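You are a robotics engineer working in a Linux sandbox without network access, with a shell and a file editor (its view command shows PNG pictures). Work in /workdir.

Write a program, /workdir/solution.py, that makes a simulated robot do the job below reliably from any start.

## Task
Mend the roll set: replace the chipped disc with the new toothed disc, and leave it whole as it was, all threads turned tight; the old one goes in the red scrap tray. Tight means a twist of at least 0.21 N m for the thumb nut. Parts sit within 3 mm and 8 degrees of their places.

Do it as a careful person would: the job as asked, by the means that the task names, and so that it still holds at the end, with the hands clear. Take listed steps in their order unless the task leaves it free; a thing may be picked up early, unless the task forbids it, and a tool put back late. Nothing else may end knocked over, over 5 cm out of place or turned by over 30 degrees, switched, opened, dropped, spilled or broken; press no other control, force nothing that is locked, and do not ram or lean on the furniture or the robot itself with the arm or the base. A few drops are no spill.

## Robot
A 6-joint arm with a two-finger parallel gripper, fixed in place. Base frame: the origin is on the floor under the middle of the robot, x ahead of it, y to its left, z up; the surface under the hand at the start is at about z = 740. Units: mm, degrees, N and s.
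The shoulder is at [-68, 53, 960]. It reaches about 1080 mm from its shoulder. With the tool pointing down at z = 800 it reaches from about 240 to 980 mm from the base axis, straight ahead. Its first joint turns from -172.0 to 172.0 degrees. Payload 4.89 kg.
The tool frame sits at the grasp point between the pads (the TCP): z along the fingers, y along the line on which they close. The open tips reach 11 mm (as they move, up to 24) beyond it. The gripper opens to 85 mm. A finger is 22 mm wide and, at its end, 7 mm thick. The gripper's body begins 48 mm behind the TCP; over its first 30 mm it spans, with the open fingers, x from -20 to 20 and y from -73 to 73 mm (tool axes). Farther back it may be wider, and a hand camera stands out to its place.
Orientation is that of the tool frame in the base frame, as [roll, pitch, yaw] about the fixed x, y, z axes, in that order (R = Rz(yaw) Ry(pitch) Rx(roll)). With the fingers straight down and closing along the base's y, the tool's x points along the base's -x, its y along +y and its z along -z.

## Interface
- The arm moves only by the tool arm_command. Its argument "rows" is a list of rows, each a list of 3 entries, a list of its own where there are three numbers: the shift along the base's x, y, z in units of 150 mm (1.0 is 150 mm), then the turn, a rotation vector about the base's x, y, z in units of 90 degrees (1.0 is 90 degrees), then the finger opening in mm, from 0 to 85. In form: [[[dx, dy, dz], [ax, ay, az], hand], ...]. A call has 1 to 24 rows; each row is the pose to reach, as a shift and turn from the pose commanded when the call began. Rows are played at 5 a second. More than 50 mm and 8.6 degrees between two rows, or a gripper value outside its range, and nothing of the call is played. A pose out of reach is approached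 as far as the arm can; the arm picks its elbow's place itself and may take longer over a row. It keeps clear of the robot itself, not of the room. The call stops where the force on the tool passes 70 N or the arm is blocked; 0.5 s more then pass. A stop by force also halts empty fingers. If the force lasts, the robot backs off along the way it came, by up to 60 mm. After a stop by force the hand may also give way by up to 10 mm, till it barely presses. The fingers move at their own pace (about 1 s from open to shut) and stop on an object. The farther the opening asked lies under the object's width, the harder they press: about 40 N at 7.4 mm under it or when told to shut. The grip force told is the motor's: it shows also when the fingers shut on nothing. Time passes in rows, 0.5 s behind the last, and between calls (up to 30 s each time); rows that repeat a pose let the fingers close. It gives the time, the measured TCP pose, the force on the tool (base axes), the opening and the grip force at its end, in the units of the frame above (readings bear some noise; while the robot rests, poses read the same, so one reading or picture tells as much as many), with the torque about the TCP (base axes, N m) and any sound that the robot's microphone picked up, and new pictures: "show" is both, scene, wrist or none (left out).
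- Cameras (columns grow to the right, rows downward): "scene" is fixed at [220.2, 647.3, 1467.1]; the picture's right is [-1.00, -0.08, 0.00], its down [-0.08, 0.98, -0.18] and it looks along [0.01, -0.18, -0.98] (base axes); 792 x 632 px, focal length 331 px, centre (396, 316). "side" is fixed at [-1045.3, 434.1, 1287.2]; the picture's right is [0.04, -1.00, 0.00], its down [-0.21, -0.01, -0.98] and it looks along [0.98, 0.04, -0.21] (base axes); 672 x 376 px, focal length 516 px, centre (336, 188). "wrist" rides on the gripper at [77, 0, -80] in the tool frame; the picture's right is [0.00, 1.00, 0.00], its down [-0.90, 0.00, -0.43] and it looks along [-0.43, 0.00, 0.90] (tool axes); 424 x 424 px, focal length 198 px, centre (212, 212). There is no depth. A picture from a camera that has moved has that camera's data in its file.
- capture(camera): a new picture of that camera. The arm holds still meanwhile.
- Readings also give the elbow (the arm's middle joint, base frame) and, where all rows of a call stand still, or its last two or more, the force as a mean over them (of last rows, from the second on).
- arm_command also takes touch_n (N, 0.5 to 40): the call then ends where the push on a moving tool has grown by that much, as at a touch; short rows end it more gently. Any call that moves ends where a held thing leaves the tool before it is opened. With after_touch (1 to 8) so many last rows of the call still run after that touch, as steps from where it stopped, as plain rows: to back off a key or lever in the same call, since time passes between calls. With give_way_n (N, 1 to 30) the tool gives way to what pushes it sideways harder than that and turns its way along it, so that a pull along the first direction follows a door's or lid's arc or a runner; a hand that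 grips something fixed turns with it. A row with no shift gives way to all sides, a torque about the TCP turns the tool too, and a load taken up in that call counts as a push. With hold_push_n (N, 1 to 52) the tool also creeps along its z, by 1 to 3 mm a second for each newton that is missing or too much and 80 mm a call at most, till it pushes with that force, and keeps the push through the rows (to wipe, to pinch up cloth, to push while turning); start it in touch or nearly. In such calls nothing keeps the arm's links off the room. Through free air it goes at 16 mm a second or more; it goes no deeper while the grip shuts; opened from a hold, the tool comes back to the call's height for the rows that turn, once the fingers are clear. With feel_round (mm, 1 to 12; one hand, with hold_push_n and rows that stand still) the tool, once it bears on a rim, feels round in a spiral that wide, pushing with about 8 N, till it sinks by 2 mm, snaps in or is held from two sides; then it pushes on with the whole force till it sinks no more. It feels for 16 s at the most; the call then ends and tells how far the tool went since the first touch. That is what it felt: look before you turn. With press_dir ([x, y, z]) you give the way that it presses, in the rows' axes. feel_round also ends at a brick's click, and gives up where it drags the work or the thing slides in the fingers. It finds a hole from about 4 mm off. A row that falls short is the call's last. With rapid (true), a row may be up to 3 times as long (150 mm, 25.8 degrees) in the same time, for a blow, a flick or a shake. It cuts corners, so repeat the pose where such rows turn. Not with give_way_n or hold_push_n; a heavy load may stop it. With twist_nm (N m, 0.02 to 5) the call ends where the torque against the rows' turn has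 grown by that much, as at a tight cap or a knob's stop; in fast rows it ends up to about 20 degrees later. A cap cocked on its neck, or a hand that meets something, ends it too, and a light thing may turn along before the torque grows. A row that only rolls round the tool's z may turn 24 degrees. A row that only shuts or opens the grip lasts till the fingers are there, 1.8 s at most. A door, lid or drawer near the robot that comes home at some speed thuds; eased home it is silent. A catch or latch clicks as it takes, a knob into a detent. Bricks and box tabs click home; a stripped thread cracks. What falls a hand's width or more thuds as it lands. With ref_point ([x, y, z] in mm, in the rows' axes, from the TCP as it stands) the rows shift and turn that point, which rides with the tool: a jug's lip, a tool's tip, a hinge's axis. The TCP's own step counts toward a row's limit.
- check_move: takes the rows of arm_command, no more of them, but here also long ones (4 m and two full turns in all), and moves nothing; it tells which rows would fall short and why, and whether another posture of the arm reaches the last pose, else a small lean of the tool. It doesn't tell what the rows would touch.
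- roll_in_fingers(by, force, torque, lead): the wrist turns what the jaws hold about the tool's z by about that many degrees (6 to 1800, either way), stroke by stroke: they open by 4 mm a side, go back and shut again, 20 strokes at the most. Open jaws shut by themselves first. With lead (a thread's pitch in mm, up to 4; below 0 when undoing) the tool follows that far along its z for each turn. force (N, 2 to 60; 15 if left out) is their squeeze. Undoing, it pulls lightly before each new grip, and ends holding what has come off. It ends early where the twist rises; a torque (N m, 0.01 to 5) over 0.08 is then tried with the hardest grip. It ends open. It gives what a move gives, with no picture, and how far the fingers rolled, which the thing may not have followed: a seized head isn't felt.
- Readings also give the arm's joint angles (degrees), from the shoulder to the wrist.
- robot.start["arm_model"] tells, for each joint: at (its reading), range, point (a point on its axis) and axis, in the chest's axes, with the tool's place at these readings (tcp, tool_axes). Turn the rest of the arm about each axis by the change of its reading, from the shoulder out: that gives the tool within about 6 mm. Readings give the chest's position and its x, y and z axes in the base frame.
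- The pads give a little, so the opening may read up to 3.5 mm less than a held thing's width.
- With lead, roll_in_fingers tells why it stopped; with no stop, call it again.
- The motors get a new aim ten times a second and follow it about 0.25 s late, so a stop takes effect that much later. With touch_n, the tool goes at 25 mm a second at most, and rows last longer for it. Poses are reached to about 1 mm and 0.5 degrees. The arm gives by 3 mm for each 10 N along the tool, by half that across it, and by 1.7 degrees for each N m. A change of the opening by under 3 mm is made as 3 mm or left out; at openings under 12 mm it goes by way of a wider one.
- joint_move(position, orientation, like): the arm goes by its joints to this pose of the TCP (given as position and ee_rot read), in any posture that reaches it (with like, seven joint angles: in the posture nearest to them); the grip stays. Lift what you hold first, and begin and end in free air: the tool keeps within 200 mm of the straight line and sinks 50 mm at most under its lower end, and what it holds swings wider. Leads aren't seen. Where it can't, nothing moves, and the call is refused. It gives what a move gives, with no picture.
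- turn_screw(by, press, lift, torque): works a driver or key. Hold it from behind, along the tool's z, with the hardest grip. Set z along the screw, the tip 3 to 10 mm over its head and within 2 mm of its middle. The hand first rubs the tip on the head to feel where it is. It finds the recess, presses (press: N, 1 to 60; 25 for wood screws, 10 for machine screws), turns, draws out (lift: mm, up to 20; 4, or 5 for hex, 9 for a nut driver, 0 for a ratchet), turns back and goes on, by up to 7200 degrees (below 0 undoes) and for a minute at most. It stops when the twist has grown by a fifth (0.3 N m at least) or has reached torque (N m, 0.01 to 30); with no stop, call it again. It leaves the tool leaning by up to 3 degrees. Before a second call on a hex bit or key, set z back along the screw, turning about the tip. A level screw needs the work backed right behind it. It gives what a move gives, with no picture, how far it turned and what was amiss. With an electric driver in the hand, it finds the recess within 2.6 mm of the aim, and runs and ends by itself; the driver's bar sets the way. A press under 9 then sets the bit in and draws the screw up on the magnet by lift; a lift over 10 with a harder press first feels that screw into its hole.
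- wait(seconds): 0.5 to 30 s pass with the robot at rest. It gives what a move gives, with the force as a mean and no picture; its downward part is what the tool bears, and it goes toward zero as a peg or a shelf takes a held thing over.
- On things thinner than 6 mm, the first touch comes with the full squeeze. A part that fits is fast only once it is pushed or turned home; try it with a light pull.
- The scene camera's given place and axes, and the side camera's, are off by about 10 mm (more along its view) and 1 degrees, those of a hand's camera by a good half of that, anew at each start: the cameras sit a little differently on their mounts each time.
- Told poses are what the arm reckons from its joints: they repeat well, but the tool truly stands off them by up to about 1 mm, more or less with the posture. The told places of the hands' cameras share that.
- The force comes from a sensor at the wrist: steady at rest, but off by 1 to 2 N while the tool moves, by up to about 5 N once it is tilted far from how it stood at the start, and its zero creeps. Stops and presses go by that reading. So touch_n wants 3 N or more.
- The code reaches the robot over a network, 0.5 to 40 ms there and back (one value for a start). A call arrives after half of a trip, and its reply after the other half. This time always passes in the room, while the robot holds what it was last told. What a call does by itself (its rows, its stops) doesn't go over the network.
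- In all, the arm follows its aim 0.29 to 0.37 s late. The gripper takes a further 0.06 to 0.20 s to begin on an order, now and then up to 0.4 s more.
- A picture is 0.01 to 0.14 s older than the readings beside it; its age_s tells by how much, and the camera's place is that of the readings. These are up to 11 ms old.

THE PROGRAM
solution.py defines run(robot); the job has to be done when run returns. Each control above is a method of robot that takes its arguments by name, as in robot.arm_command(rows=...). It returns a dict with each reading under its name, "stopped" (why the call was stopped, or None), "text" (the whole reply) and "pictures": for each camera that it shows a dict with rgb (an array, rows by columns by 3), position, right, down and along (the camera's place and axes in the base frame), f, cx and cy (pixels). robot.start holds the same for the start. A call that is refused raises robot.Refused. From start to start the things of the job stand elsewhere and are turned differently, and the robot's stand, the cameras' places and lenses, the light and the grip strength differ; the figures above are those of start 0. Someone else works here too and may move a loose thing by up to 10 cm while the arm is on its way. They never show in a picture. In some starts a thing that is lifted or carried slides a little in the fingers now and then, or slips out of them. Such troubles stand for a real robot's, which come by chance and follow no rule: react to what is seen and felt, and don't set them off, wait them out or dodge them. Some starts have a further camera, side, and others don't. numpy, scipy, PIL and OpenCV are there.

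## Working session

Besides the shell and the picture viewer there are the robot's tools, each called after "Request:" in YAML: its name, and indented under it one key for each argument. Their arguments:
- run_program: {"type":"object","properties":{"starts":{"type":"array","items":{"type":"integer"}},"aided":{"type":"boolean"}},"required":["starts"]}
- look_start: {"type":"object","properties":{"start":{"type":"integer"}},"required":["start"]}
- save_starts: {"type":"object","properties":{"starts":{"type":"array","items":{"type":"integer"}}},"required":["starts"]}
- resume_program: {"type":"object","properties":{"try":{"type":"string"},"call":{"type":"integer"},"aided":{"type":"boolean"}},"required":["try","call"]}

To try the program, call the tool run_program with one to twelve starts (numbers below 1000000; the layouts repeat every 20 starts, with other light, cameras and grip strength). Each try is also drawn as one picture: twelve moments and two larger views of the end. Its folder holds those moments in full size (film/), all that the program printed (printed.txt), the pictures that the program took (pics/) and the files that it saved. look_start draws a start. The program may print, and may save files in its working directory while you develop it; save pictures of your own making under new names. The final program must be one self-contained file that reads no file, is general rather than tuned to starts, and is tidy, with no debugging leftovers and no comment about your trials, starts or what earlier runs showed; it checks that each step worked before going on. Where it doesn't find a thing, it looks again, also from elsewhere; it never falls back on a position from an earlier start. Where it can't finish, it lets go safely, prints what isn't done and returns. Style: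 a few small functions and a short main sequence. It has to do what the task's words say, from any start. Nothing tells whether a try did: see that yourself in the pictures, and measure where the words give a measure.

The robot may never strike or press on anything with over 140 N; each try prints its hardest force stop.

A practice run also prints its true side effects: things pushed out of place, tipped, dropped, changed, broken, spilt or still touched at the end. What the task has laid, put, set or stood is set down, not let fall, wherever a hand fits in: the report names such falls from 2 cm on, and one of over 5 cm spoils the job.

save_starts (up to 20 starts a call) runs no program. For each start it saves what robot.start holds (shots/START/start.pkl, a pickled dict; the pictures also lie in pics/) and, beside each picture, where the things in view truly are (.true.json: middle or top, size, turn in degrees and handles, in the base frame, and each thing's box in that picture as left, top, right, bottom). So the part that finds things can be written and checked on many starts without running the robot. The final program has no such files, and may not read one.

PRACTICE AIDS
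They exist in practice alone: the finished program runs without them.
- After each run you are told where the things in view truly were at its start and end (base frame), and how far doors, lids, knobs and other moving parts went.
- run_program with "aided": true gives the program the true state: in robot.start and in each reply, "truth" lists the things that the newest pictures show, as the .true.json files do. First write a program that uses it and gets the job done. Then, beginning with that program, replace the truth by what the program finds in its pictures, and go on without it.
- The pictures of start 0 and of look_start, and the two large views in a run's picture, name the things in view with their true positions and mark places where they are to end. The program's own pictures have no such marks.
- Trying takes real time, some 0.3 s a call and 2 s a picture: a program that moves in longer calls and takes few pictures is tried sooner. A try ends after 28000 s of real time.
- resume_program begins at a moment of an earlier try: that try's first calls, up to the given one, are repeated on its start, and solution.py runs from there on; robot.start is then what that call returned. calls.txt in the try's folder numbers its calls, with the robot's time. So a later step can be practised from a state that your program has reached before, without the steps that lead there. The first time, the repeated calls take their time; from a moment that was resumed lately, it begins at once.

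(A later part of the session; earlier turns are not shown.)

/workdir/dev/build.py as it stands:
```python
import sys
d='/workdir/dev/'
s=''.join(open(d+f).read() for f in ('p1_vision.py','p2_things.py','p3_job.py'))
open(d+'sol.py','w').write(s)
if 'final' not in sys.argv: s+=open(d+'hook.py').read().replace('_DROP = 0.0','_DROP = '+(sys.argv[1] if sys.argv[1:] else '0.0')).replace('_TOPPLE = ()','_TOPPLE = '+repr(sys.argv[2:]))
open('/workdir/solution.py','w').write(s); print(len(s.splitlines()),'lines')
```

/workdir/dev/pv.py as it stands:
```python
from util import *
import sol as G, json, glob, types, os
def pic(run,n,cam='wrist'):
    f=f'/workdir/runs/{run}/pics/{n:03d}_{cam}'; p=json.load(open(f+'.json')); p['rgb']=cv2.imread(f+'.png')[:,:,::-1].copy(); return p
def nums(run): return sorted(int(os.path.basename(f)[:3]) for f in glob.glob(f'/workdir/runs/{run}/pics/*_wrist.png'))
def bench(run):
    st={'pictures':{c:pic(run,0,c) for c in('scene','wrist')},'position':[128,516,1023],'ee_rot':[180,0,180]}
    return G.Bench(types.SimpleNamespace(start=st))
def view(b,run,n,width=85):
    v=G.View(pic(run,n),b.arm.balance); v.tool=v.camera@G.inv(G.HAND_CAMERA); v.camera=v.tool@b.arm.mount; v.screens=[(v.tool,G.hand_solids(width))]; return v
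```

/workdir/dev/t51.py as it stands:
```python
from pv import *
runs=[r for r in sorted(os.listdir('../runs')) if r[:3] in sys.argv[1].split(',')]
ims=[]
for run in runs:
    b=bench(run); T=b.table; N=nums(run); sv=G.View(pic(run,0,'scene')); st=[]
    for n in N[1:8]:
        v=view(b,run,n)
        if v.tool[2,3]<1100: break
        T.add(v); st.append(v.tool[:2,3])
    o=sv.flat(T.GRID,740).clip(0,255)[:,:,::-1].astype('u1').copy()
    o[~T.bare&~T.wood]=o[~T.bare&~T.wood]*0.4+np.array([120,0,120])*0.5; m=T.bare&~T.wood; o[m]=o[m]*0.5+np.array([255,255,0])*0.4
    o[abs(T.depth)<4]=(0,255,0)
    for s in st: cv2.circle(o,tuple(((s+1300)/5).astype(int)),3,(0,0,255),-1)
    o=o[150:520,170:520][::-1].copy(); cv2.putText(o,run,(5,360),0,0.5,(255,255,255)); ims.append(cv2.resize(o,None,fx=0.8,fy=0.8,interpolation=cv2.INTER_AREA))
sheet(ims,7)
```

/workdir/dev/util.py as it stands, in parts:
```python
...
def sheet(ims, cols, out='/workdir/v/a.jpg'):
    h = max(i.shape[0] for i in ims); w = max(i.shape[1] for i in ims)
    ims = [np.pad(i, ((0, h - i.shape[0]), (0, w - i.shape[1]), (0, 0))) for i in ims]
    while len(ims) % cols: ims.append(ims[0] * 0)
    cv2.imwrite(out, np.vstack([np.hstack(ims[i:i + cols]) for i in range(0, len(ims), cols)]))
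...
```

Request:
run_program:
  starts: [507,527,44,46,550,551]
  aided: true

```text
start 507: the program ran to its end; ended at 139 s after 31 calls; force stops 0; side effects: none; picture: runs/025_start507/film.png
truly, at the start (base frame, mm): roll frame middle [509.0, 599.0, 792.0], turned -85.0 degrees; drive gear middle [507.0, 619.0, 761.0], turned -85.0 degrees; drive gear middle [510.0, 580.0, 761.0], turned -75.0 degrees; toothed disc middle [507.0, 619.0, 771.0], turned -85.0 degrees; toothed disc middle [351.0, 457.0, 745.0], turned -60.0 degrees; toothed disc middle [507.0, 619.0, 791.0], turned -85.0 degrees; bearing plate middle [509.0, 599.0, 810.0], turned -85.0 degrees; hand crank middle [480.0, 617.0, 842.0], turned -85.0 degrees; thumb nut middle [503.0, 675.0, 814.0], turned -85.0 degrees; thumb nut middle [515.0, 524.0, 814.0], turned -85.0 degrees; chipped disc middle [510.0, 579.0, 781.0], turned -75.0 degrees; red scrap tray top [629.0, 388.0, 744.0], turned -48.0 degrees; scrap tray middle [629.0, 388.0, 752.0], turned -48.0 degrees; leaflet middle [646.0, 779.0, 873.0], turned -48.0 degrees
truly, at the end (base frame, mm): roll frame middle [509.0, 599.0, 792.0], turned -85.0 degrees; drive gear middle [507.0, 619.0, 761.0], turned -85.0 degrees; drive gear middle [510.0, 580.0, 761.0], turned -75.0 degrees; toothed disc middle [507.0, 619.0, 771.0], turned -85.0 degrees; toothed disc middle [351.0, 457.0, 745.0], turned -60.0 degrees; toothed disc middle [507.0, 619.0, 791.0], turned -85.0 degrees; bearing plate middle [509.0, 599.0, 810.0], turned -85.0 degrees; hand crank middle [480.0, 617.0, 842.0], turned -85.0 degrees; thumb nut middle [503.0, 675.0, 814.0], turned -85.0 degrees; thumb nut middle [515.0, 524.0, 814.0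], turned -85.0 degrees; chipped disc middle [510.0, 579.0, 781.0], turned -75.0 degrees; red scrap tray top [629.0, 388.0, 744.0], turned -48.0 degrees; leaflet middle [646.0, 779.0, 873.0], turned -48.0 degrees; scrap tray middle [629.0, 388.0, 752.0], turned -48.0 degrees
Stopped: survey only. Not done: park the hand crank, park the left thumb nut, park the right thumb nut, park the bearing plate, park the upper disc, park the spacing collar, scrap the chipped disc, install the new disc, install the spacing collar, install the upper disc, install the bearing plate, install the right thumb nut, install the left thumb nut, install the hand crank
end t 138.8 cpu 104

start 527: the program ran to its end; ended at 85 s after 29 calls; force stops 0; side effects: none; picture: runs/025_start527/film.png
truly, at the start (base frame, mm): roll frame middle [509.0, 599.0, 792.0], turned -85.0 degrees; drive gear middle [507.0, 619.0, 761.0], turned -85.0 degrees; drive gear middle [510.0, 580.0, 761.0], turned -75.0 degrees; toothed disc middle [507.0, 619.0, 771.0], turned -85.0 degrees; spacing collar middle [510.0, 580.0, 771.0], turned -75.0 degrees; spacing collar middle [507.0, 619.0, 781.0], turned -85.0 degrees; toothed disc middle [351.0, 457.0, 745.0], turned -60.0 degrees; toothed disc middle [507.0, 619.0, 791.0], turned -85.0 degrees; spacing collar middle [510.0, 579.0, 791.0], turned -75.0 degrees; bearing plate middle [509.0, 599.0, 810.0], turned -85.0 degrees; hand crank middle [480.0, 617.0, 842.0], turned -85.0 degrees; thumb nut middle [503.0, 675.0, 814.0], turned -85.0 degrees; thumb nut middle [515.0, 524.0, 814.0], turned -85.0 degrees; chipped disc middle [510.0, 579.0, 781.0], turned -75.0 degrees; red scrap tray top [629.0, 388.0, 744.0], turned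 -48.0 degrees; scrap tray middle [629.0, 388.0, 752.0], turned -48.0 degrees
truly, at the end (base frame, mm): roll frame middle [509.0, 599.0, 792.0], turned -85.0 degrees; drive gear middle [507.0, 619.0, 761.0], turned -85.0 degrees; drive gear middle [510.0, 580.0, 761.0], turned -75.0 degrees; toothed disc middle [507.0, 619.0, 771.0], turned -85.0 degrees; spacing collar middle [510.0, 580.0, 771.0], turned -75.0 degrees; spacing collar middle [507.0, 619.0, 781.0], turned -85.0 degrees; toothed disc middle [351.0, 457.0, 745.0], turned -60.0 degrees; toothed disc middle [507.0, 619.0, 791.0], turned -85.0 degrees; spacing collar middle [510.0, 579.0, 791.0], turned -75.0 degrees; bearing plate middle [509.0, 599.0, 810.0], turned -85.0 degrees; hand crank middle [480.0, 617.0, 842.0], turned -85.0 degrees; thumb nut middle [503.0, 675.0, 814.0], turned -85.0 degrees; thumb nut middle [515.0, 524.0, 814.0], turned -85.0 degrees; chipped disc middle [510.0, 579.0, 781.0], turned -75.0 degrees; red scrap tray top [629.0, 388.0, 744.0], turned -48.0 degrees; leaflet middle [646.0, 779.0, 873.0], turned -48.0 degrees
Stopped: survey only. Not done: park the hand crank, park the left thumb nut, park the right thumb nut, park the bearing plate, park the upper disc, park the spacing collar, scrap the chipped disc, install the new disc, install the spacing collar, install the upper disc, install the bearing plate, install the right thumb nut, install the left thumb nut, install the hand crank
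end t 84.9 cpu 41

start 44: the program ran to its end; ended at 110 s after 27 calls; force stops 0; side effects: none; picture: runs/025_start44/film.png
truly, at the start (base frame, mm): roll frame middle [502.0, 648.0, 792.0], turned -42.0 degrees; drive gear middle [487.0, 661.0, 761.0], turned -42.0 degrees; drive gear middle [517.0, 635.0, 761.0], turned -32.0 degrees; toothed disc middle [487.0, 661.0, 771.0], turned -42.0 degrees; spacing collar middle [487.0, 661.0, 781.0], turned -42.0 degrees; toothed disc middle [354.0, 563.0, 745.0], turned 69.0 degrees; toothed disc middle [487.0, 661.0, 791.0], turned -42.0 degrees; bearing plate middle [502.0, 648.0, 810.0], turned -42.0 degrees; hand crank middle [469.0, 641.0, 842.0], turned -42.0 degrees; thumb nut middle [445.0, 699.0, 814.0], turned -42.0 degrees; thumb nut middle [559.0, 598.0, 814.0], turned -42.0 degrees; chipped disc middle [517.0, 635.0, 781.0], turned -32.0 degrees; red scrap tray top [597.0, 454.0, 744.0], turned -40.0 degrees; scrap tray middle [597.0, 454.0, 752.0], turned -40.0 degrees
truly, at the end (base frame, mm): roll frame middle [502.0, 648.0, 792.0], turned -42.0 degrees; drive gear middle [487.0, 661.0, 761.0], turned -42.0 degrees; drive gear middle [517.0, 635.0, 761.0], turned -32.0 degrees; toothed disc middle [487.0, 661.0, 771.0], turned -42.0 degrees; spacing collar middle [487.0, 661.0, 781.0], turned -42.0 degrees; toothed disc middle [354.0, 563.0, 745.0], turned 69.0 degrees; toothed disc middle [487.0, 661.0, 791.0], turned -42.0 degrees; bearing plate middle [502.0, 648.0, 810.0], turned -42.0 degrees; hand crank middle [469.0, 641.0, 842.0], turned -42.0 degrees; thumb nut middle [445.0, 699.0, 814.0], turned -42.0 degrees; thumb nut middle [559.0, 598.0, 814.0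], turned -42.0 degrees; chipped disc middle [517.0, 635.0, 781.0], turned -32.0 degrees; red scrap tray top [597.0, 454.0, 744.0], turned -40.0 degrees; scrap tray middle [597.0, 454.0, 752.0], turned -40.0 degrees; leaflet middle [694.0, 848.0, 873.0], turned -41.0 degrees
Stopped: survey only. Not done: park the hand crank, park the left thumb nut, park the right thumb nut, park the bearing plate, park the upper disc, park the spacing collar, scrap the chipped disc, install the new disc, install the spacing collar, install the upper disc, install the bearing plate, install the right thumb nut, install the left thumb nut, install the hand crank
end t 109.7 cpu 70

start 46: the program ran to its end; ended at 123 s after 29 calls; force stops 0; side effects: none; picture: runs/025_start46/film.png
truly, at the start (base frame, mm): roll frame middle [384.0, 387.0, 792.0], turned -25.0 degrees; drive gear middle [366.0, 395.0, 761.0], turned -25.0 degrees; drive gear middle [402.0, 378.0, 761.0], turned -15.0 degrees; toothed disc middle [366.0, 395.0, 771.0], turned -25.0 degrees; spacing collar middle [366.0, 395.0, 781.0], turned -25.0 degrees; toothed disc middle [275.0, 656.0, 745.0], turned 87.0 degrees; toothed disc middle [366.0, 395.0, 791.0], turned -25.0 degrees; bearing plate middle [384.0, 387.0, 810.0], turned -25.0 degrees; hand crank middle [354.0, 370.0, 842.0], turned -25.0 degrees; thumb nut middle [315.0, 419.0, 814.0], turned -25.0 degrees; thumb nut middle [453.0, 355.0, 814.0], turned -25.0 degrees; chipped disc middle [402.0, 378.0, 781.0], turned -15.0 degrees; red scrap tray top [728.0, 518.0, 744.0], turned -48.0 degrees
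truly, at the end (base frame, mm): roll frame middle [384.0, 387.0, 792.0], turned -25.0 degrees; drive gear middle [366.0, 395.0, 761.0], turned -25.0 degrees; drive gear middle [402.0, 378.0, 761.0], turned -15.0 degrees; toothed disc middle [366.0, 395.0, 771.0], turned -25.0 degrees; spacing collar middle [366.0, 395.0, 781.0], turned -25.0 degrees; toothed disc middle [275.0, 656.0, 745.0], turned 87.0 degrees; toothed disc middle [366.0, 395.0, 791.0], turned -25.0 degrees; bearing plate middle [384.0, 387.0, 810.0], turned -25.0 degrees; hand crank middle [354.0, 370.0, 842.0], turned -25.0 degrees; thumb nut middle [315.0, 419.0, 814.0], turned -25.0 degrees; thumb nut middle [453.0, 355.0, 814.0], turned -25.0 degrees; chipped disc middle [402.0, 378.0, 781.0], turned -15.0 degrees; red scrap tray top [728.0, 518.0, 744.0], turned -48.0 degrees
Stopped: survey only. Not done: park the hand crank, park the left thumb nut, park the right thumb nut, park the bearing plate, park the upper disc, park the spacing collar, scrap the chipped disc, install the new disc, install the spacing collar, install the upper disc, install the bearing plate, install the right thumb nut, install the left thumb nut, install the hand crank
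end t 123.1 cpu 77

start 550: the program ran to its end; ended at 88 s after 27 calls; force stops 0; side effects: none; picture: runs/025_start550/film.png
truly, at the start (base frame, mm): roll frame middle [557.0, 503.0, 792.0], turned -43.0 degrees; drive gear middle [543.0, 517.0, 761.0], turned -43.0 degrees; drive gear middle [572.0, 490.0, 761.0], turned -33.0 degrees; toothed disc middle [543.0, 517.0, 771.0], turned -43.0 degrees; spacing collar middle [543.0, 517.0, 781.0], turned -43.0 degrees; toothed disc middle [460.0, 675.0, 745.0], turned -166.0 degrees; toothed disc middle [543.0, 517.0, 791.0], turned -43.0 degrees; bearing plate middle [557.0, 503.0, 810.0], turned -43.0 degrees; hand crank middle [524.0, 496.0, 842.0], turned -42.0 degrees; thumb nut middle [501.0, 554.0, 814.0], turned -43.0 degrees; thumb nut middle [613.0, 452.0, 814.0], turned -43.0 degrees; chipped disc middle [572.0, 489.0, 781.0], turned -33.0 degrees; red scrap tray top [825.0, 458.0, 744.0], turned -77.0 degrees
truly, at the end (base frame, mm): roll frame middle [557.0, 503.0, 792.0], turned -43.0 degrees; drive gear middle [543.0, 517.0, 761.0], turned -43.0 degrees; drive gear middle [572.0, 490.0, 761.0], turned -33.0 degrees; toothed disc middle [543.0, 517.0, 771.0], turned -43.0 degrees; spacing collar middle [543.0, 517.0, 781.0], turned -43.0 degrees; toothed disc middle [460.0, 675.0, 745.0], turned -166.0 degrees; toothed disc middle [543.0, 517.0, 791.0], turned -43.0 degrees; bearing plate middle [557.0, 503.0, 810.0], turned -43.0 degrees; hand crank middle [524.0, 496.0, 842.0], turned -42.0 degrees; thumb nut middle [501.0, 554.0, 814.0], turned -43.0 degrees; thumb nut middle [613.0, 452.0, 814.0], turned -43.0 degrees; chipped disc middle [572.0, 489.0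, 781.0], turned -33.0 degrees; red scrap tray top [825.0, 458.0, 744.0], turned -77.0 degrees; leaflet middle [631.0, 780.0, 873.0], turned -49.0 degrees; scrap tray middle [825.0, 458.0, 752.0], turned -77.0 degrees
Stopped: survey only. Not done: park the hand crank, park the left thumb nut, park the right thumb nut, park the bearing plate, park the upper disc, park the spacing collar, scrap the chipped disc, install the new disc, install the spacing collar, install the upper disc, install the bearing plate, install the right thumb nut, install the left thumb nut, install the hand crank
end t 88.0 cpu 46

start 551: the program ran to its end; ended at 85 s after 29 calls; force stops 0; side effects: none; picture: runs/025_start551/film.png
truly, at the start (base frame, mm): roll frame middle [598.0, 460.0, 792.0], turned -57.0 degrees; drive gear middle [588.0, 477.0, 761.0], turned -57.0 degrees; drive gear middle [609.0, 443.0, 761.0], turned -47.0 degrees; toothed disc middle [588.0, 477.0, 771.0], turned -57.0 degrees; toothed disc middle [372.0, 414.0, 745.0], turned -104.0 degrees; toothed disc middle [588.0, 477.0, 791.0], turned -57.0 degrees; bearing plate middle [598.0, 460.0, 810.0], turned -57.0 degrees; hand crank middle [565.0, 462.0, 842.0], turned -57.0 degrees; thumb nut middle [557.0, 524.0, 814.0], turned -57.0 degrees; thumb nut middle [640.0, 396.0, 814.0], turned -57.0 degrees; chipped disc middle [609.0, 443.0, 781.0], turned -47.0 degrees; red scrap tray top [871.0, 374.0, 744.0], turned -24.0 degrees
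truly, at the end (base frame, mm): roll frame middle [598.0, 460.0, 792.0], turned -57.0 degrees; drive gear middle [588.0, 477.0, 761.0], turned -57.0 degrees; drive gear middle [609.0, 443.0, 761.0], turned -47.0 degrees; toothed disc middle [588.0, 477.0, 771.0], turned -57.0 degrees; toothed disc middle [372.0, 414.0, 745.0], turned -104.0 degrees; toothed disc middle [588.0, 477.0, 791.0], turned -57.0 degrees; bearing plate middle [598.0, 460.0, 810.0], turned -57.0 degrees; hand crank middle [565.0, 462.0, 842.0], turned -57.0 degrees; thumb nut middle [557.0, 524.0, 814.0], turned -57.0 degrees; thumb nut middle [640.0, 396.0, 814.0], turned -57.0 degrees; chipped disc middle [609.0, 443.0, 781.0], turned -47.0 degrees; leaflet middle [743.0, 701.0, 873.0], turned -42.0 degrees; scrap tray middle [871.0, 374.0, 752.0], turned -24.0 degrees
Stopped: survey only. Not done: park the hand crank, park the left thumb nut, park the right thumb nut, park the bearing plate, park the upper disc, park the spacing collar, scrap the chipped disc, install the new disc, install the spacing collar, install the upper disc, install the bearing plate, install the right thumb nut, install the left thumb nut, install the hand crank
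end t 84.5 cpu 41
```

```bash
cd /workdir/dev; sed -i 's/for n in N\[1:8\]/for n in N[1:10]/' t51.py; sed -i 's/fx=0.8,fy=0.8/fx=0.9,fy=0.9/; s/sheet(ims,7)/sheet(ims,6)/' t51.py; python3 t51.py 025; for s in 507 46; do grep -v "^.*PIC\|^ *[0-9.]* #[0-9]* *\. " ../runs/025_start$s/log.txt | cut -c1-170 | head -40; done
```

```text
   0.0 #0   > survey
  22.3 #16   = sightings roll frame 0 guesses 
  22.3 #16   = sightings roll frame 6 guesses 0.44 [497.34 795.6  755.99 131.88]
  22.3 #16   = sightings roll frame 0 guesses 
  22.3 #16   = sightings roll frame 6 guesses 0.74 [495.41 594.92 740.24 -85.32] 0.39 [492.72 652.73 733.43 -85.31]
  22.3 #16   = sightings roll frame 0 guesses 
  22.3 #16   = sightings roll frame 0 guesses 
  22.3 #16   = sightings roll frame 0 guesses 
  22.3 #16   = sightings roll frame 0 guesses 
  54.9 #18    = sightings roll frame 1 guesses  last moved [ 0.28 -5.69 -6.15  0.    0.    1.06] q 0.26
  54.9 #18    = sightings roll frame 6 guesses 0.76 [499.84 607.04 741.07 -85.67] 0.36 [495.86 663.63 740.6   94.29]
  74.7 #20    = sightings roll frame 1 guesses 0.74 [500.48 606.56 740.3  -85.51]
  79.6 #22    = sightings roll frame 1 guesses 0.76 [499.4  606.36 742.29 -85.59]
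  85.5 #24    = sightings roll frame 1 guesses  last moved [ 4.06 -1.59 -7.93  0.    0.    0.24] q 0.32
  85.5 #24    = sightings roll frame 6 guesses 0.76 [501.87 589.46 741.1  -85.14] 0.37 [497.45 646.28 737.95  95.1 ]
 109.1 #27    = sightings roll frame 1 guesses  last moved [-0.48 -0.23 -1.32  0.    0.    1.36] q 0.11
 109.1 #27    = sightings roll frame 6 guesses 0.75 [517.2  608.83 741.57 -85.45] 0.39 [520.25 569.28 742.1   94.66]
 126.4 #29    = sightings roll frame 1 guesses 0.73 [517.24 608.6  741.46 -85.44]
 126.4 #29   = calibrate mount [-6.07  6.06  5.09 -0.39 -0.64  0.1 ] frame [509.53 598.77 740.     0.     0.   -85.68] best 0.76
 126.4 #29   = sightings scrap tray 0 guesses 
 126.4 #29   = sightings scrap tray 2 guesses  last moved [ 1.07 -0.09  0.    0.    0.    3.33] q 0.19
 126.4 #29   = sightings scrap tray 0 guesses 
 126.4 #29   = sightings scrap tray 5 guesses 0.65 [629.7  387.75 740.   131.61] 0.53 [616.4  402.15 740.   132.08]
 126.4 #29   = sightings scrap tray 0 guesses 
 126.4 #29   = sightings scrap tray 0 guesses 
 126.4 #29   = sightings scrap tray 0 guesses 
 126.4 #29   = sightings scrap tray 0 guesses 
 126.4 #29   = sightings new disc 0 guesses 
 126.4 #29   = sightings new disc 2 guesses 0.86 [351.99 455.35 740.    30.14]
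 126.4 #29   = sightings new disc 0 guesses 
 126.4 #29   = sightings new disc 0 guesses 
 126.4 #29   = sightings new disc 0 guesses 
 126.4 #29   = sightings new disc 0 guesses 
 126.4 #29   = sightings new disc 0 guesses 
 126.4 #29  > withdraw
   0.0 #0   > survey
  28.8 #16   = sightings roll frame 0 guesses 
  28.8 #16   = sightings roll frame 6 guesses 0.69 [386.95 393.54 730.91 -24.84]
  28.8 #16   = sightings roll frame 0 guesses 
  28.8 #16   = sightings roll frame 0 guesses 
  28.8 #16   = sightings roll frame 0 guesses 
  28.8 #16   = sightings roll frame 0 guesses 
  28.8 #16   = sightings roll frame 0 guesses 
  51.2 #18    = sightings roll frame 1 guesses 0.58 [384.07 393.36 730.26 -24.78]
  55.8 #20    = sightings roll frame 1 guesses 0.63 [383.5  393.67 731.37 -24.87]
  60.9 #22    = sightings roll frame 1 guesses 0.59 [383.87 393.62 730.07 -24.76]
  66.8 #24    = sightings roll frame 1 guesses  last moved [ 0.52  1.41 -0.08  0.    0.   -0.22] q 0.15
  66.8 #24    = sightings roll frame 6 guesses 0.70 [376.92 386.14 730.57 -24.87]
  90.4 #27    = sightings roll frame 1 guesses  last moved [-1.4  -0.87 -4.57  0.    0.    1.65] q 0.13
  90.4 #27    = sightings roll frame 6 guesses 0.71 [390.68 386.53 731.26 -24.74]
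  90.4 #27   = calibrate mount [ -3.41  -1.57 -11.09   0.03   0.06   0.16] frame [384.01 386.36 740.     0.     0.   -24.93] best 0.65
  90.4 #27   = sightings scrap tray 0 guesses 
  90.4 #27   = sightings scrap tray 6 guesses 0.44 [720.02 510.59 740.   132.85] 0.31 [698.33 534.74 740.   133.45]
  90.4 #27   = sightings scrap tray 0 guesses 
  90.4 #27   = sightings scrap tray 1 guesses  last moved [-3.7  -0.63  0.    0.    0.    4.59] q 0.25
  90.4 #27   = sightings scrap tray 0 guesses 
  90.4 #27   = sightings scrap tray 6 guesses 0.35 [723.88 505.76 740.   131.91]
  90.4 #27   = sightings scrap tray 0 guesses 
  90.4 #27   = sightings scrap tray 3 guesses 0.49 [728.36 518.55 740.   134.88]
  90.4 #27   = sightings scrap tray 0 guesses 
  90.4 #27   = sightings scrap tray 6 guesses 0.46 [725.85 513.43 740.   132.98]
  90.4 #27   = sightings scrap tray 0 guesses 
  90.4 #27   = sightings scrap tray 1 guesses  last moved [-2.72  0.56  0.    0.    0.   -1.15] q 0.10
  90.4 #27   = sightings new disc 0 guesses 
  90.4 #27   = sightings new disc 6 guesses 0.69 [277.62 656.46 740.    26.72]
  90.4 #27   = sightings new disc 0 guesses 
  90.4 #27   = sightings new disc 0 guesses 
  90.4 #27   = sightings new disc 0 guesses 
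  90.4 #27   = sightings new disc 0 guesses 
  90.4 #27   = sightings new disc 0 guesses 
  90.4 #27  > withdraw
```

View /workdir/v/a.jpg

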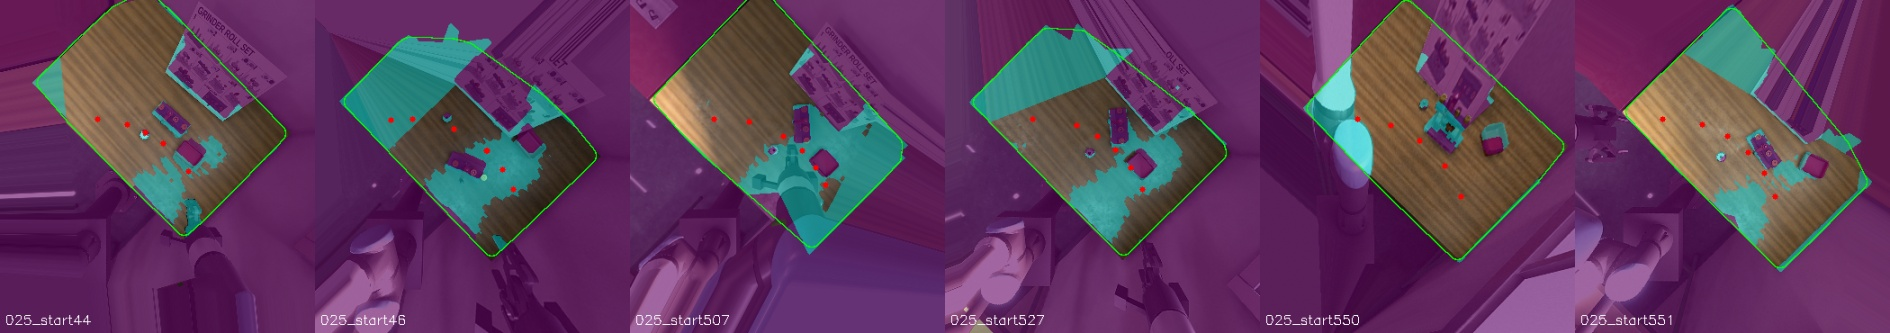

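```bash
cd /workdir/dev; python3 build.py final; cp ../solution.py final_b.py
```

```text
1207 lines
```

Request:
run_program:
  starts: [510,511,512,513,514,515,516,517,518,519]

```text
start 510: the program ran to its end; ended at 805 s after 433 calls; force stops 0; side effects: none; picture: runs/026_start510/film.png
truly, at the start (base frame, mm): roll frame middle [557.0, 503.0, 792.0], turned -43.0 degrees; drive gear middle [543.0, 517.0, 761.0], turned -43.0 degrees; drive gear middle [572.0, 490.0, 761.0], turned -33.0 degrees; toothed disc middle [543.0, 517.0, 771.0], turned -43.0 degrees; spacing collar middle [543.0, 517.0, 781.0], turned -43.0 degrees; toothed disc middle [460.0, 675.0, 745.0], turned -166.0 degrees; toothed disc middle [543.0, 517.0, 791.0], turned -43.0 degrees; bearing plate middle [557.0, 503.0, 810.0], turned -43.0 degrees; hand crank middle [524.0, 496.0, 842.0], turned -42.0 degrees; thumb nut middle [501.0, 554.0, 814.0], turned -43.0 degrees; thumb nut middle [613.0, 452.0, 814.0], turned -43.0 degrees; chipped disc middle [572.0, 489.0, 781.0], turned -33.0 degrees; red scrap tray top [825.0, 458.0, 744.0], turned -77.0 degrees
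truly, at the end (base frame, mm): roll frame middle [558.0, 503.0, 792.0], turned -43.0 degrees; drive gear middle [543.0, 517.0, 761.0], turned -43.0 degrees; drive gear middle [572.0, 490.0, 761.0], turned -32.0 degrees; toothed disc middle [543.0, 517.0, 771.0], turned -43.0 degrees; spacing collar middle [543.0, 517.0, 781.0], turned -43.0 degrees; toothed disc middle [573.0, 490.0, 781.0], turned -92.0 degrees; toothed disc middle [543.0, 517.0, 791.0], turned -42.0 degrees; bearing plate middle [558.0, 504.0, 810.0], turned -43.0 degrees; hand crank middle [524.0, 497.0, 842.0], turned -43.0 degrees; thumb nut middle [502.0, 555.0, 814.0], turned -44.0 degrees; thumb nut middle [614.0, 452.0, 814.0], turned -31.0 degrees; chipped disc middle [827.0, 459.0, 749.0], turned -149.0 degrees; red scrap tray top [825.0, 458.0, 744.0], turned -77.0 degrees; leaflet middle [631.0, 780.0, 873.0], turned -49.0 degrees; scrap tray middle [825.0, 458.0, 752.0], turned -77.0 degrees

start 511: the program ran to its end; ended at 878 s after 445 calls; force stops 0; side effects: none; picture: runs/026_start511/film.png
truly, at the start (base frame, mm): roll frame middle [598.0, 460.0, 792.0], turned -57.0 degrees; drive gear middle [588.0, 477.0, 761.0], turned -57.0 degrees; drive gear middle [609.0, 443.0, 761.0], turned -47.0 degrees; toothed disc middle [588.0, 477.0, 771.0], turned -57.0 degrees; spacing collar middle [588.0, 477.0, 781.0], turned -57.0 degrees; toothed disc middle [372.0, 414.0, 745.0], turned -104.0 degrees; toothed disc middle [588.0, 477.0, 791.0], turned -57.0 degrees; bearing plate middle [598.0, 460.0, 810.0], turned -57.0 degrees; hand crank middle [565.0, 462.0, 842.0], turned -57.0 degrees; thumb nut middle [557.0, 524.0, 814.0], turned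 -57.0 degrees; thumb nut middle [640.0, 396.0, 814.0], turned -57.0 degrees; chipped disc middle [609.0, 443.0, 781.0], turned -47.0 degrees; red scrap tray top [871.0, 374.0, 744.0], turned -24.0 degrees
truly, at the end (base frame, mm): roll frame middle [601.0, 462.0, 792.0], turned -57.0 degrees; drive gear middle [591.0, 479.0, 761.0], turned -57.0 degrees; drive gear middle [613.0, 446.0, 761.0], turned -46.0 degrees; toothed disc middle [591.0, 479.0, 771.0], turned -57.0 degrees; spacing collar middle [591.0, 479.0, 781.0], turned -57.0 degrees; toothed disc middle [613.0, 445.0, 781.0], turned -47.0 degrees; toothed disc middle [591.0, 479.0, 791.0], turned -57.0 degrees; bearing plate middle [602.0, 462.0, 810.0], turned -56.0 degrees; hand crank middle [568.0, 463.0, 842.0], turned -56.0 degrees; thumb nut middle [559.0, 525.0, 814.0], turned -60.0 degrees; thumb nut middle [643.0, 399.0, 814.0], turned -61.0 degrees; chipped disc middle [873.0, 376.0, 749.0], turned -159.0 degrees; red scrap tray top [871.0, 374.0, 744.0], turned -24.0 degrees; leaflet middle [743.0, 701.0, 873.0], turned -42.0 degrees; scrap tray middle [871.0, 374.0, 752.0], turned -24.0 degrees

start 512: the program ran to its end; ended at 861 s after 482 calls; force stops 0; side effects: none; picture: runs/026_start512/film.png
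truly, at the start (base frame, mm): roll frame middle [425.0, 535.0, 792.0], turned -35.0 degrees; drive gear middle [409.0, 547.0, 761.0], turned -35.0 degrees; drive gear middle [442.0, 524.0, 761.0], turned -25.0 degrees; toothed disc middle [409.0, 547.0, 771.0], turned -35.0 degrees; spacing collar middle [409.0, 547.0, 781.0], turned -35.0 degrees; toothed disc middle [309.0, 727.0, 745.0], turned -69.0 degrees; toothed disc middle [409.0, 547.0, 791.0], turned -35.0 degrees; bearing plate middle [425.0, 535.0, 810.0], turned -35.0 degrees; hand crank middle [393.0, 524.0, 842.0], turned -35.0 degrees; thumb nut middle [363.0, 579.0, 814.0], turned -35.0 degrees; thumb nut middle [488.0, 492.0, 814.0], turned -35.0 degrees; chipped disc middle [442.0, 524.0, 781.0], turned -25.0 degrees; red scrap tray top [648.0, 396.0, 744.0], turned -57.0 degrees
truly, at the end (base frame, mm): roll frame middle [425.0, 535.0, 792.0], turned -35.0 degrees; drive gear middle [409.0, 546.0, 761.0], turned -35.0 degrees; drive gear middle [441.0, 523.0, 761.0], turned -25.0 degrees; toothed disc middle [409.0, 546.0, 771.0], turned -35.0 degrees; spacing collar middle [409.0, 546.0, 781.0], turned -35.0 degrees; toothed disc middle [441.0, 524.0, 781.0], turned 35.0 degrees; toothed disc middle [408.0, 546.0, 791.0], turned -35.0 degrees; bearing plate middle [425.0, 534.0, 810.0], turned -34.0 degrees; hand crank middle [393.0, 524.0, 842.0], turned -35.0 degrees; thumb nut middle [363.0, 578.0, 814.0], turned -34.0 degrees; thumb nut middle [487.0, 491.0, 814.0], turned -4.0 degrees; chipped disc middle [649.0, 396.0, 749.0], turned -147.0 degrees; red scrap tray top [648.0, 396.0, 744.0], turned -57.0 degrees; leaflet middle [614.0, 776.0, 873.0], turned -32.0 degrees; scrap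 tray middle [648.0, 396.0, 752.0], turned -57.0 degrees
spacing collar: it slipped from the fingers; trying again
bearing plate: it slipped from the fingers; trying again

start 513: the program ran to its end; ended at 882 s after 488 calls; force stops 0; side effects: none; picture: runs/026_start513/film.png
truly, at the start (base frame, mm): roll frame middle [507.0, 477.0, 792.0], turned -53.0 degrees; drive gear middle [495.0, 493.0, 761.0], turned -53.0 degrees; drive gear middle [519.0, 461.0, 761.0], turned -43.0 degrees; toothed disc middle [495.0, 493.0, 771.0], turned -53.0 degrees; spacing collar middle [495.0, 493.0, 781.0], turned -53.0 degrees; toothed disc middle [433.0, 859.0, 745.0], turned 89.0 degrees; toothed disc middle [495.0, 493.0, 791.0], turned -53.0 degrees; bearing plate middle [507.0, 477.0, 810.0], turned -53.0 degrees; hand crank middle [473.0, 476.0, 842.0], turned -53.0 degrees; thumb nut middle [461.0, 537.0, 814.0], turned -53.0 degrees; thumb nut middle [553.0, 416.0, 814.0], turned -53.0 degrees; chipped disc middle [519.0, 461.0, 781.0], turned -43.0 degrees; red scrap tray top [713.0, 325.0, 744.0], turned -31.0 degrees; scrap tray middle [713.0, 325.0, 752.0], turned -31.0 degrees
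truly, at the end (base frame, mm): roll frame middle [508.0, 474.0, 792.0], turned -53.0 degrees; drive gear middle [496.0, 491.0, 761.0], turned -53.0 degrees; drive gear middle [520.0, 458.0, 761.0], turned -43.0 degrees; toothed disc middle [496.0, 491.0, 771.0], turned -53.0 degrees; spacing collar middle [496.0, 491.0, 781.0], turned -53.0 degrees; toothed disc middle [520.0, 458.0, 781.0], turned 137.0 degrees; toothed disc middle [497.0, 491.0, 791.0], turned -174.0 degrees; bearing plate middle [509.0, 474.0, 810.0], turned -53.0 degrees; hand crank middle [474.0, 474.0, 842.0], turned -53.0 degrees; thumb nut middle [463.0, 535.0, 814.0], turned -69.0 degrees; thumb nut middle [554.0, 414.0, 814.0], turned 37.0 degrees; chipped disc middle [715.0, 324.0, 749.0], turned -149.0 degrees; scrap tray middle [713.0, 325.0, 752.0], turned -31.0 degrees; leaflet middle [807.0, 714.0, 873.0], turned -53.0 degrees
right thumb nut: it sticks on the frame; trying again
right thumb nut: it slipped from the fingers; trying again
bearing plate: it slipped from the fingers; trying again
new disc: it had to be taken with a leaning hand; trying again

start 514: the program ran to its end; ended at 735 s after 427 calls; force stops 0; side effects: none; picture: runs/026_start514/film.png
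truly, at the start (base frame, mm): roll frame middle [361.0, 528.0, 792.0], turned -100.0 degrees; drive gear middle [358.0, 508.0, 761.0], turned -90.0 degrees; toothed disc middle [365.0, 548.0, 771.0], turned -100.0 degrees; toothed disc middle [151.0, 780.0, 745.0], turned -30.0 degrees; toothed disc middle [365.0, 548.0, 791.0], turned -100.0 degrees; bearing plate middle [361.0, 528.0, 810.0], turned -100.0 degrees; hand crank middle [338.0, 552.0, 842.0], turned -100.0 degrees; thumb nut middle [374.0, 603.0, 814.0], turned -100.0 degrees; thumb nut middle [348.0, 453.0, 814.0], turned -100.0 degrees; chipped disc middle [358.0, 508.0, 781.0], turned -90.0 degrees; red scrap tray top [597.0, 407.0, 744.0], turned -41.0 degrees; scrap tray middle [597.0, 407.0, 752.0], turned -41.0 degrees
truly, at the end (base frame, mm): roll frame middle [361.0, 528.0, 792.0], turned -100.0 degrees; drive gear middle [358.0, 508.0, 761.0], turned -90.0 degrees; toothed disc middle [364.0, 548.0, 771.0], turned -100.0 degrees; toothed disc middle [358.0, 508.0, 781.0], turned -30.0 degrees; toothed disc middle [364.0, 548.0, 791.0], turned -40.0 degrees; bearing plate middle [361.0, 528.0, 810.0], turned -100.0 degrees; hand crank middle [337.0, 552.0, 842.0], turned -100.0 degrees; thumb nut middle [374.0, 603.0, 814.0], turned -153.0 degrees; thumb nut middle [348.0, 453.0, 814.0], turned -170.0 degrees; chipped disc middle [598.0, 406.0, 749.0], turned -143.0 degrees; red scrap tray top [597.0, 407.0, 744.0], turned -41.0 degrees; leaflet middle [481.0, 773.0, 873.0], turned -53.0 degrees; scrap tray middle [597.0, 407.0, 752.0], turned -41.0 degrees

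start 515: the program ran to its end; ended at 966 s after 545 calls; force stops 0; side effects: none; picture: runs/026_start515/film.png
truly, at the start (base frame, mm): roll frame middle [448.0, 651.0, 792.0], turned -63.0 degrees; drive gear middle [439.0, 669.0, 761.0], turned -63.0 degrees; drive gear middle [457.0, 633.0, 761.0], turned -53.0 degrees; toothed disc middle [439.0, 669.0, 771.0], turned -63.0 degrees; toothed disc middle [259.0, 801.0, 745.0], turned 178.0 degrees; toothed disc middle [439.0, 669.0, 791.0], turned -63.0 degrees; bearing plate middle [448.0, 651.0, 810.0], turned -63.0 degrees; hand crank middle [414.0, 656.0, 842.0], turned -63.0 degrees; thumb nut middle [413.0, 719.0, 814.0], turned -63.0 degrees; thumb nut middle [482.0, 583.0, 814.0], turned -63.0 degrees; chipped disc middle [457.0, 633.0, 781.0], turned -53.0 degrees; red scrap tray top [559.0, 350.0, 744.0], turned -82.0 degrees
truly, at the end (base frame, mm): roll frame middle [448.0, 651.0, 792.0], turned -63.0 degrees; drive gear middle [439.0, 669.0, 761.0], turned -63.0 degrees; drive gear middle [457.0, 633.0, 761.0], turned -53.0 degrees; toothed disc middle [439.0, 669.0, 771.0], turned -63.0 degrees; toothed disc middle [457.0, 633.0, 781.0], turned -113.0 degrees; toothed disc middle [439.0, 669.0, 791.0], turned -63.0 degrees; bearing plate middle [447.0, 651.0, 810.0], turned -63.0 degrees; hand crank middle [414.0, 656.0, 842.0], turned -63.0 degrees; thumb nut middle [413.0, 719.0, 814.0], turned -102.0 degrees; thumb nut middle [482.0, 583.0, 814.0], turned -88.0 degrees; chipped disc middle [559.0, 351.0, 749.0], turned -145.0 degrees; leaflet middle [609.0, 775.0, 873.0], turned -42.0 degrees; scrap tray middle [559.0, 350.0, 752.0], turned -82.0 degrees
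right thumb nut: it slipped from the fingers; trying again
bearing plate: it slipped from the fingers; trying again
upper disc: it slipped from the fingers; trying again
spacing collar: it slipped from the fingers; trying again
spacing collar: it has slid in the fingers; trying again

start 516: the program ran to its end; ended at 745 s after 425 calls; force stops 0; side effects: none; picture: runs/026_start516/film.png
truly, at the start (base frame, mm): roll frame middle [672.0, 192.0, 792.0], turned -89.0 degrees; drive gear middle [671.0, 212.0, 761.0], turned -89.0 degrees; drive gear middle [672.0, 172.0, 761.0], turned -79.0 degrees; toothed disc middle [671.0, 212.0, 771.0], turned -89.0 degrees; spacing collar middle [672.0, 172.0, 771.0], turned -79.0 degrees; spacing collar middle [671.0, 212.0, 781.0], turned -89.0 degrees; toothed disc middle [524.0, 231.0, 745.0], turned -179.0 degrees; toothed disc middle [671.0, 212.0, 791.0], turned -89.0 degrees; spacing collar middle [672.0, 172.0, 791.0], turned -79.0 degrees; bearing plate middle [672.0, 192.0, 810.0], turned -89.0 degrees; hand crank middle [644.0, 212.0, 842.0], turned -89.0 degrees; thumb nut middle [671.0, 268.0, 814.0], turned -89.0 degrees; thumb nut middle [672.0, 116.0, 814.0], turned -89.0 degrees; chipped disc middle [672.0, 172.0, 781.0], turned -79.0 degrees; red scrap tray top [555.0, -8.0, 744.0], turned -113.0 degrees; scrap tray middle [555.0, -8.0, 752.0], turned -113.0 degrees
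truly, at the end (base frame, mm): roll frame middle [671.0, 192.0, 792.0], turned -89.0 degrees; drive gear middle [671.0, 212.0, 761.0], turned -89.0 degrees; drive gear middle [672.0, 172.0, 761.0], turned -79.0 degrees; toothed disc middle [671.0, 212.0, 771.0], turned -89.0 degrees; spacing collar middle [672.0, 172.0, 771.0], turned -79.0 degrees; spacing collar middle [671.0, 212.0, 781.0], turned -89.0 degrees; toothed disc middle [672.0, 171.0, 781.0], turned -19.0 degrees; toothed disc middle [671.0, 212.0, 791.0], turned -149.0 degrees; spacing collar middle [672.0, 172.0, 791.0], turned -77.0 degrees; bearing plate middle [671.0, 192.0, 810.0], turned -90.0 degrees; hand crank middle [644.0, 212.0, 842.0], turned -89.0 degrees; thumb nut middle [670.0, 268.0, 814.0], turned -107.0 degrees; thumb nut middle [672.0, 116.0, 814.0], turned -92.0 degrees; chipped disc middle [556.0, -8.0, 749.0], turned 179.0 degrees; red scrap tray top [555.0, -8.0, 744.0], turned -113.0 degrees; leaflet middle [849.0, 283.0, 873.0], turned -89.0 degrees

start 517: the program ran to its end; ended at 829 s after 468 calls; force stops 0; side effects: none; picture: runs/026_start517/film.png
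truly, at the start (base frame, mm): roll frame middle [436.0, 426.0, 792.0], turned 13.0 degrees; drive gear middle [416.0, 422.0, 761.0], turned 13.0 degrees; drive gear middle [455.0, 431.0, 761.0], turned 23.0 degrees; toothed disc middle [416.0, 422.0, 771.0], turned 13.0 degrees; toothed disc middle [351.0, 615.0, 745.0], turned 138.0 degrees; toothed disc middle [416.0, 422.0, 791.0], turned 13.0 degrees; bearing plate middle [436.0, 426.0, 810.0], turned 13.0 degrees; hand crank middle [423.0, 395.0, 842.0], turned 13.0 degrees; thumb nut middle [362.0, 409.0, 814.0], turned 13.0 degrees; thumb nut middle [510.0, 444.0, 814.0], turned 13.0 degrees; chipped disc middle [455.0, 431.0, 781.0], turned 23.0 degrees; red scrap tray top [568.0, 270.0, 744.0], turned -75.0 degrees
truly, at the end (base frame, mm): roll frame middle [436.0, 426.0, 792.0], turned 13.0 degrees; drive gear middle [416.0, 422.0, 761.0], turned 13.0 degrees; drive gear middle [455.0, 431.0, 761.0], turned 23.0 degrees; toothed disc middle [416.0, 422.0, 771.0], turned 13.0 degrees; toothed disc middle [456.0, 431.0, 781.0], turned 83.0 degrees; toothed disc middle [416.0, 422.0, 791.0], turned 13.0 degrees; bearing plate middle [437.0, 426.0, 810.0], turned 13.0 degrees; hand crank middle [423.0, 395.0, 842.0], turned 13.0 degrees; thumb nut middle [362.0, 409.0, 814.0], turned 77.0 degrees; thumb nut middle [510.0, 443.0, 814.0], turned 37.0 degrees; chipped disc middle [569.0, 270.0, 749.0], turned 28.0 degrees; red scrap tray top [568.0, 270.0, 744.0], turned -75.0 degrees; leaflet middle [593.0, 656.0, 873.0], turned -46.0 degrees; scrap tray middle [568.0, 270.0, 752.0], turned -75.0 degrees
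chipped disc: it slipped from the fingers; trying again
upper disc: it has slid in the fingers; trying again

start 518: the program ran to its end; ended at 896 s after 478 calls; force stops 0; side effects: none; picture: runs/026_start518/film.png
truly, at the start (base frame, mm): roll frame middle [580.0, 448.0, 792.0], turned -5.0 degrees; drive gear middle [560.0, 450.0, 761.0], turned -5.0 degrees; drive gear middle [600.0, 446.0, 761.0], turned 5.0 degrees; toothed disc middle [560.0, 450.0, 771.0], turned -5.0 degrees; toothed disc middle [480.0, 598.0, 745.0], turned -113.0 degrees; toothed disc middle [560.0, 450.0, 791.0], turned -5.0 degrees; bearing plate middle [580.0, 448.0, 810.0], turned -5.0 degrees; hand crank middle [558.0, 422.0, 842.0], turned -5.0 degrees; thumb nut middle [505.0, 455.0, 814.0], turned -5.0 degrees; thumb nut middle [656.0, 441.0, 814.0], turned -5.0 degrees; chipped disc middle [600.0, 446.0, 781.0], turned 5.0 degrees; red scrap tray top [727.0, 295.0, 744.0], turned -27.0 degrees
truly, at the end (base frame, mm): roll frame middle [580.0, 448.0, 792.0], turned -5.0 degrees; drive gear middle [560.0, 450.0, 761.0], turned -5.0 degrees; drive gear middle [600.0, 446.0, 761.0], turned 5.0 degrees; toothed disc middle [560.0, 450.0, 771.0], turned -5.0 degrees; toothed disc middle [600.0, 446.0, 781.0], turned 5.0 degrees; toothed disc middle [560.0, 450.0, 791.0], turned -5.0 degrees; bearing plate middle [580.0, 448.0, 810.0], turned -5.0 degrees; hand crank middle [558.0, 422.0, 842.0], turned -5.0 degrees; thumb nut middle [504.0, 455.0, 814.0], turned 27.0 degrees; thumb nut middle [656.0, 441.0, 814.0], turned 52.0 degrees; chipped disc middle [728.0, 295.0, 749.0], turned -157.0 degrees; red scrap tray top [727.0, 295.0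, 744.0], turned -27.0 degrees; leaflet middle [704.0, 666.0, 873.0], turned -42.0 degrees; scrap tray middle [727.0, 295.0, 752.0], turned -27.0 degrees
spacing collar: it has slid in the fingers; trying again
spacing collar: it slipped from the fingers; trying again

start 519: the program ran to its end; ended at 797 s after 451 calls; force stops 0; side effects: none; picture: runs/026_start519/film.png
truly, at the start (base frame, mm): roll frame middle [474.0, 377.0, 792.0], turned -128.0 degrees; drive gear middle [486.0, 393.0, 761.0], turned -128.0 degrees; drive gear middle [462.0, 361.0, 761.0], turned -118.0 degrees; toothed disc middle [486.0, 393.0, 771.0], turned -128.0 degrees; toothed disc middle [341.0, 619.0, 745.0], turned -32.0 degrees; toothed disc middle [486.0, 393.0, 791.0], turned -128.0 degrees; spacing collar middle [462.0, 361.0, 791.0], turned -118.0 degrees; bearing plate middle [474.0, 377.0, 810.0], turned -128.0 degrees; hand crank middle [465.0, 409.0, 842.0], turned -128.0 degrees; thumb nut middle [520.0, 437.0, 814.0], turned -128.0 degrees; thumb nut middle [428.0, 316.0, 814.0], turned -128.0 degrees; chipped disc middle [462.0, 361.0, 781.0], turned -118.0 degrees; red scrap tray top [762.0, 365.0, 744.0], turned -15.0 degrees
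truly, at the end (base frame, mm): roll frame middle [474.0, 377.0, 792.0], turned -128.0 degrees; drive gear middle [486.0, 392.0, 761.0], turned -128.0 degrees; drive gear middle [462.0, 361.0, 761.0], turned -118.0 degrees; toothed disc middle [486.0, 392.0, 771.0], turned -128.0 degrees; toothed disc middle [462.0, 361.0, 781.0], turned -58.0 degrees; toothed disc middle [486.0, 393.0, 791.0], turned -128.0 degrees; spacing collar middle [461.0, 361.0, 791.0], turned -179.0 degrees; bearing plate middle [474.0, 376.0, 810.0], turned -127.0 degrees; hand crank middle [464.0, 409.0, 842.0], turned -128.0 degrees; thumb nut middle [520.0, 437.0, 814.0], turned 147.0 degrees; thumb nut middle [427.0, 316.0, 814.0], turned 172.0 degrees; chipped disc middle [760.0, 366.0, 749.0], turned -153.0 degrees; red scrap tray top [762.0, 365.0, 744.0], turned -15.0 degrees; leaflet middle [531.0, 719.0, 873.0], turned -30.0 degrees; scrap tray middle [762.0, 365.0, 752.0], turned -15.0 degrees
upper disc: it is no longer where it was; trying again
```

```bash
cd /workdir/dev; cat > ends.py <<'E'
from pv import *
# ends.py NNN : for each try, the picture taken before the upper disc/plate go on, and the last look
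runs=[r for r in sorted(os.listdir('../runs')) if r[:3] in sys.argv[1].split(',')]; ims=[]
for run in runs:
    N=nums(run); a=pic(run,N[-1])['rgb'][:,:,::-1]; f=cv2.imread(f'../runs/{run}/film.png')
    im=np.vstack([cv2.resize(a[40:300,82:342],(380,380),interpolation=cv2.INTER_CUBIC)]).copy(); cv2.putText(im,run,(5,20),0,0.6,(255,255,255),2); ims.append(im)
sheet(ims,5)
E
python3 ends.py 026; ls ../runs/026_start513/film
```

```text
00_0s.png
01_47s.png
02_114s.png
03_152s.png
04_190s.png
05_235s.png
06_309s.png
07_382s.png
08_476s.png
09_588s.png
10_728s.png
11_882s.png
```

View /workdir/v/a.jpg

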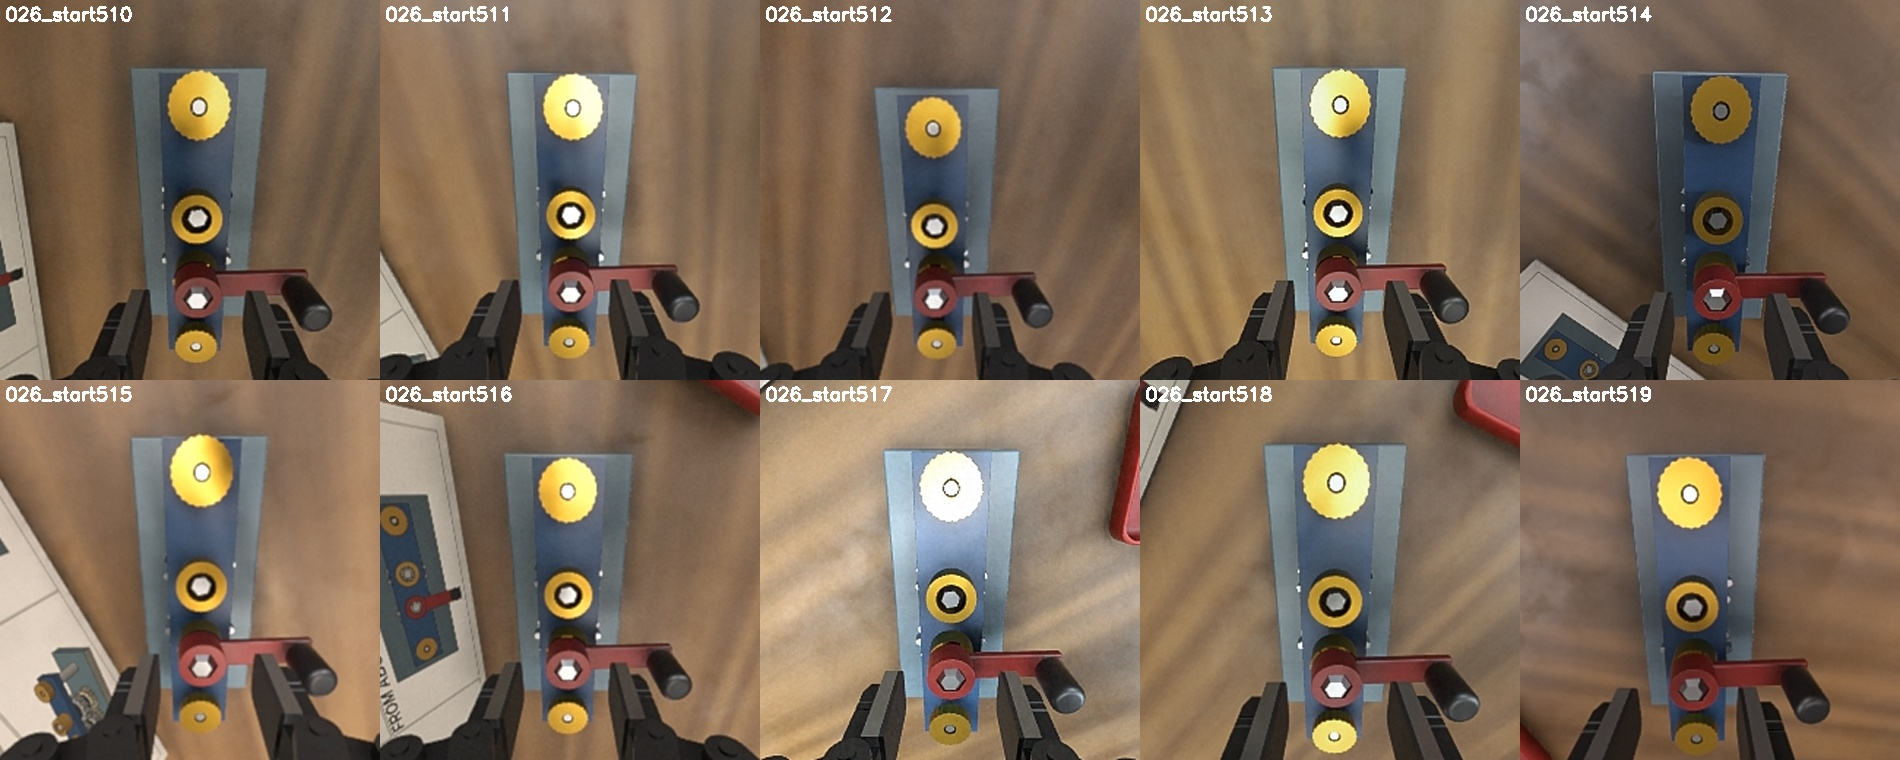

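```bash
cd /workdir/dev
python3 build.py
```

```text
1301 lines
```

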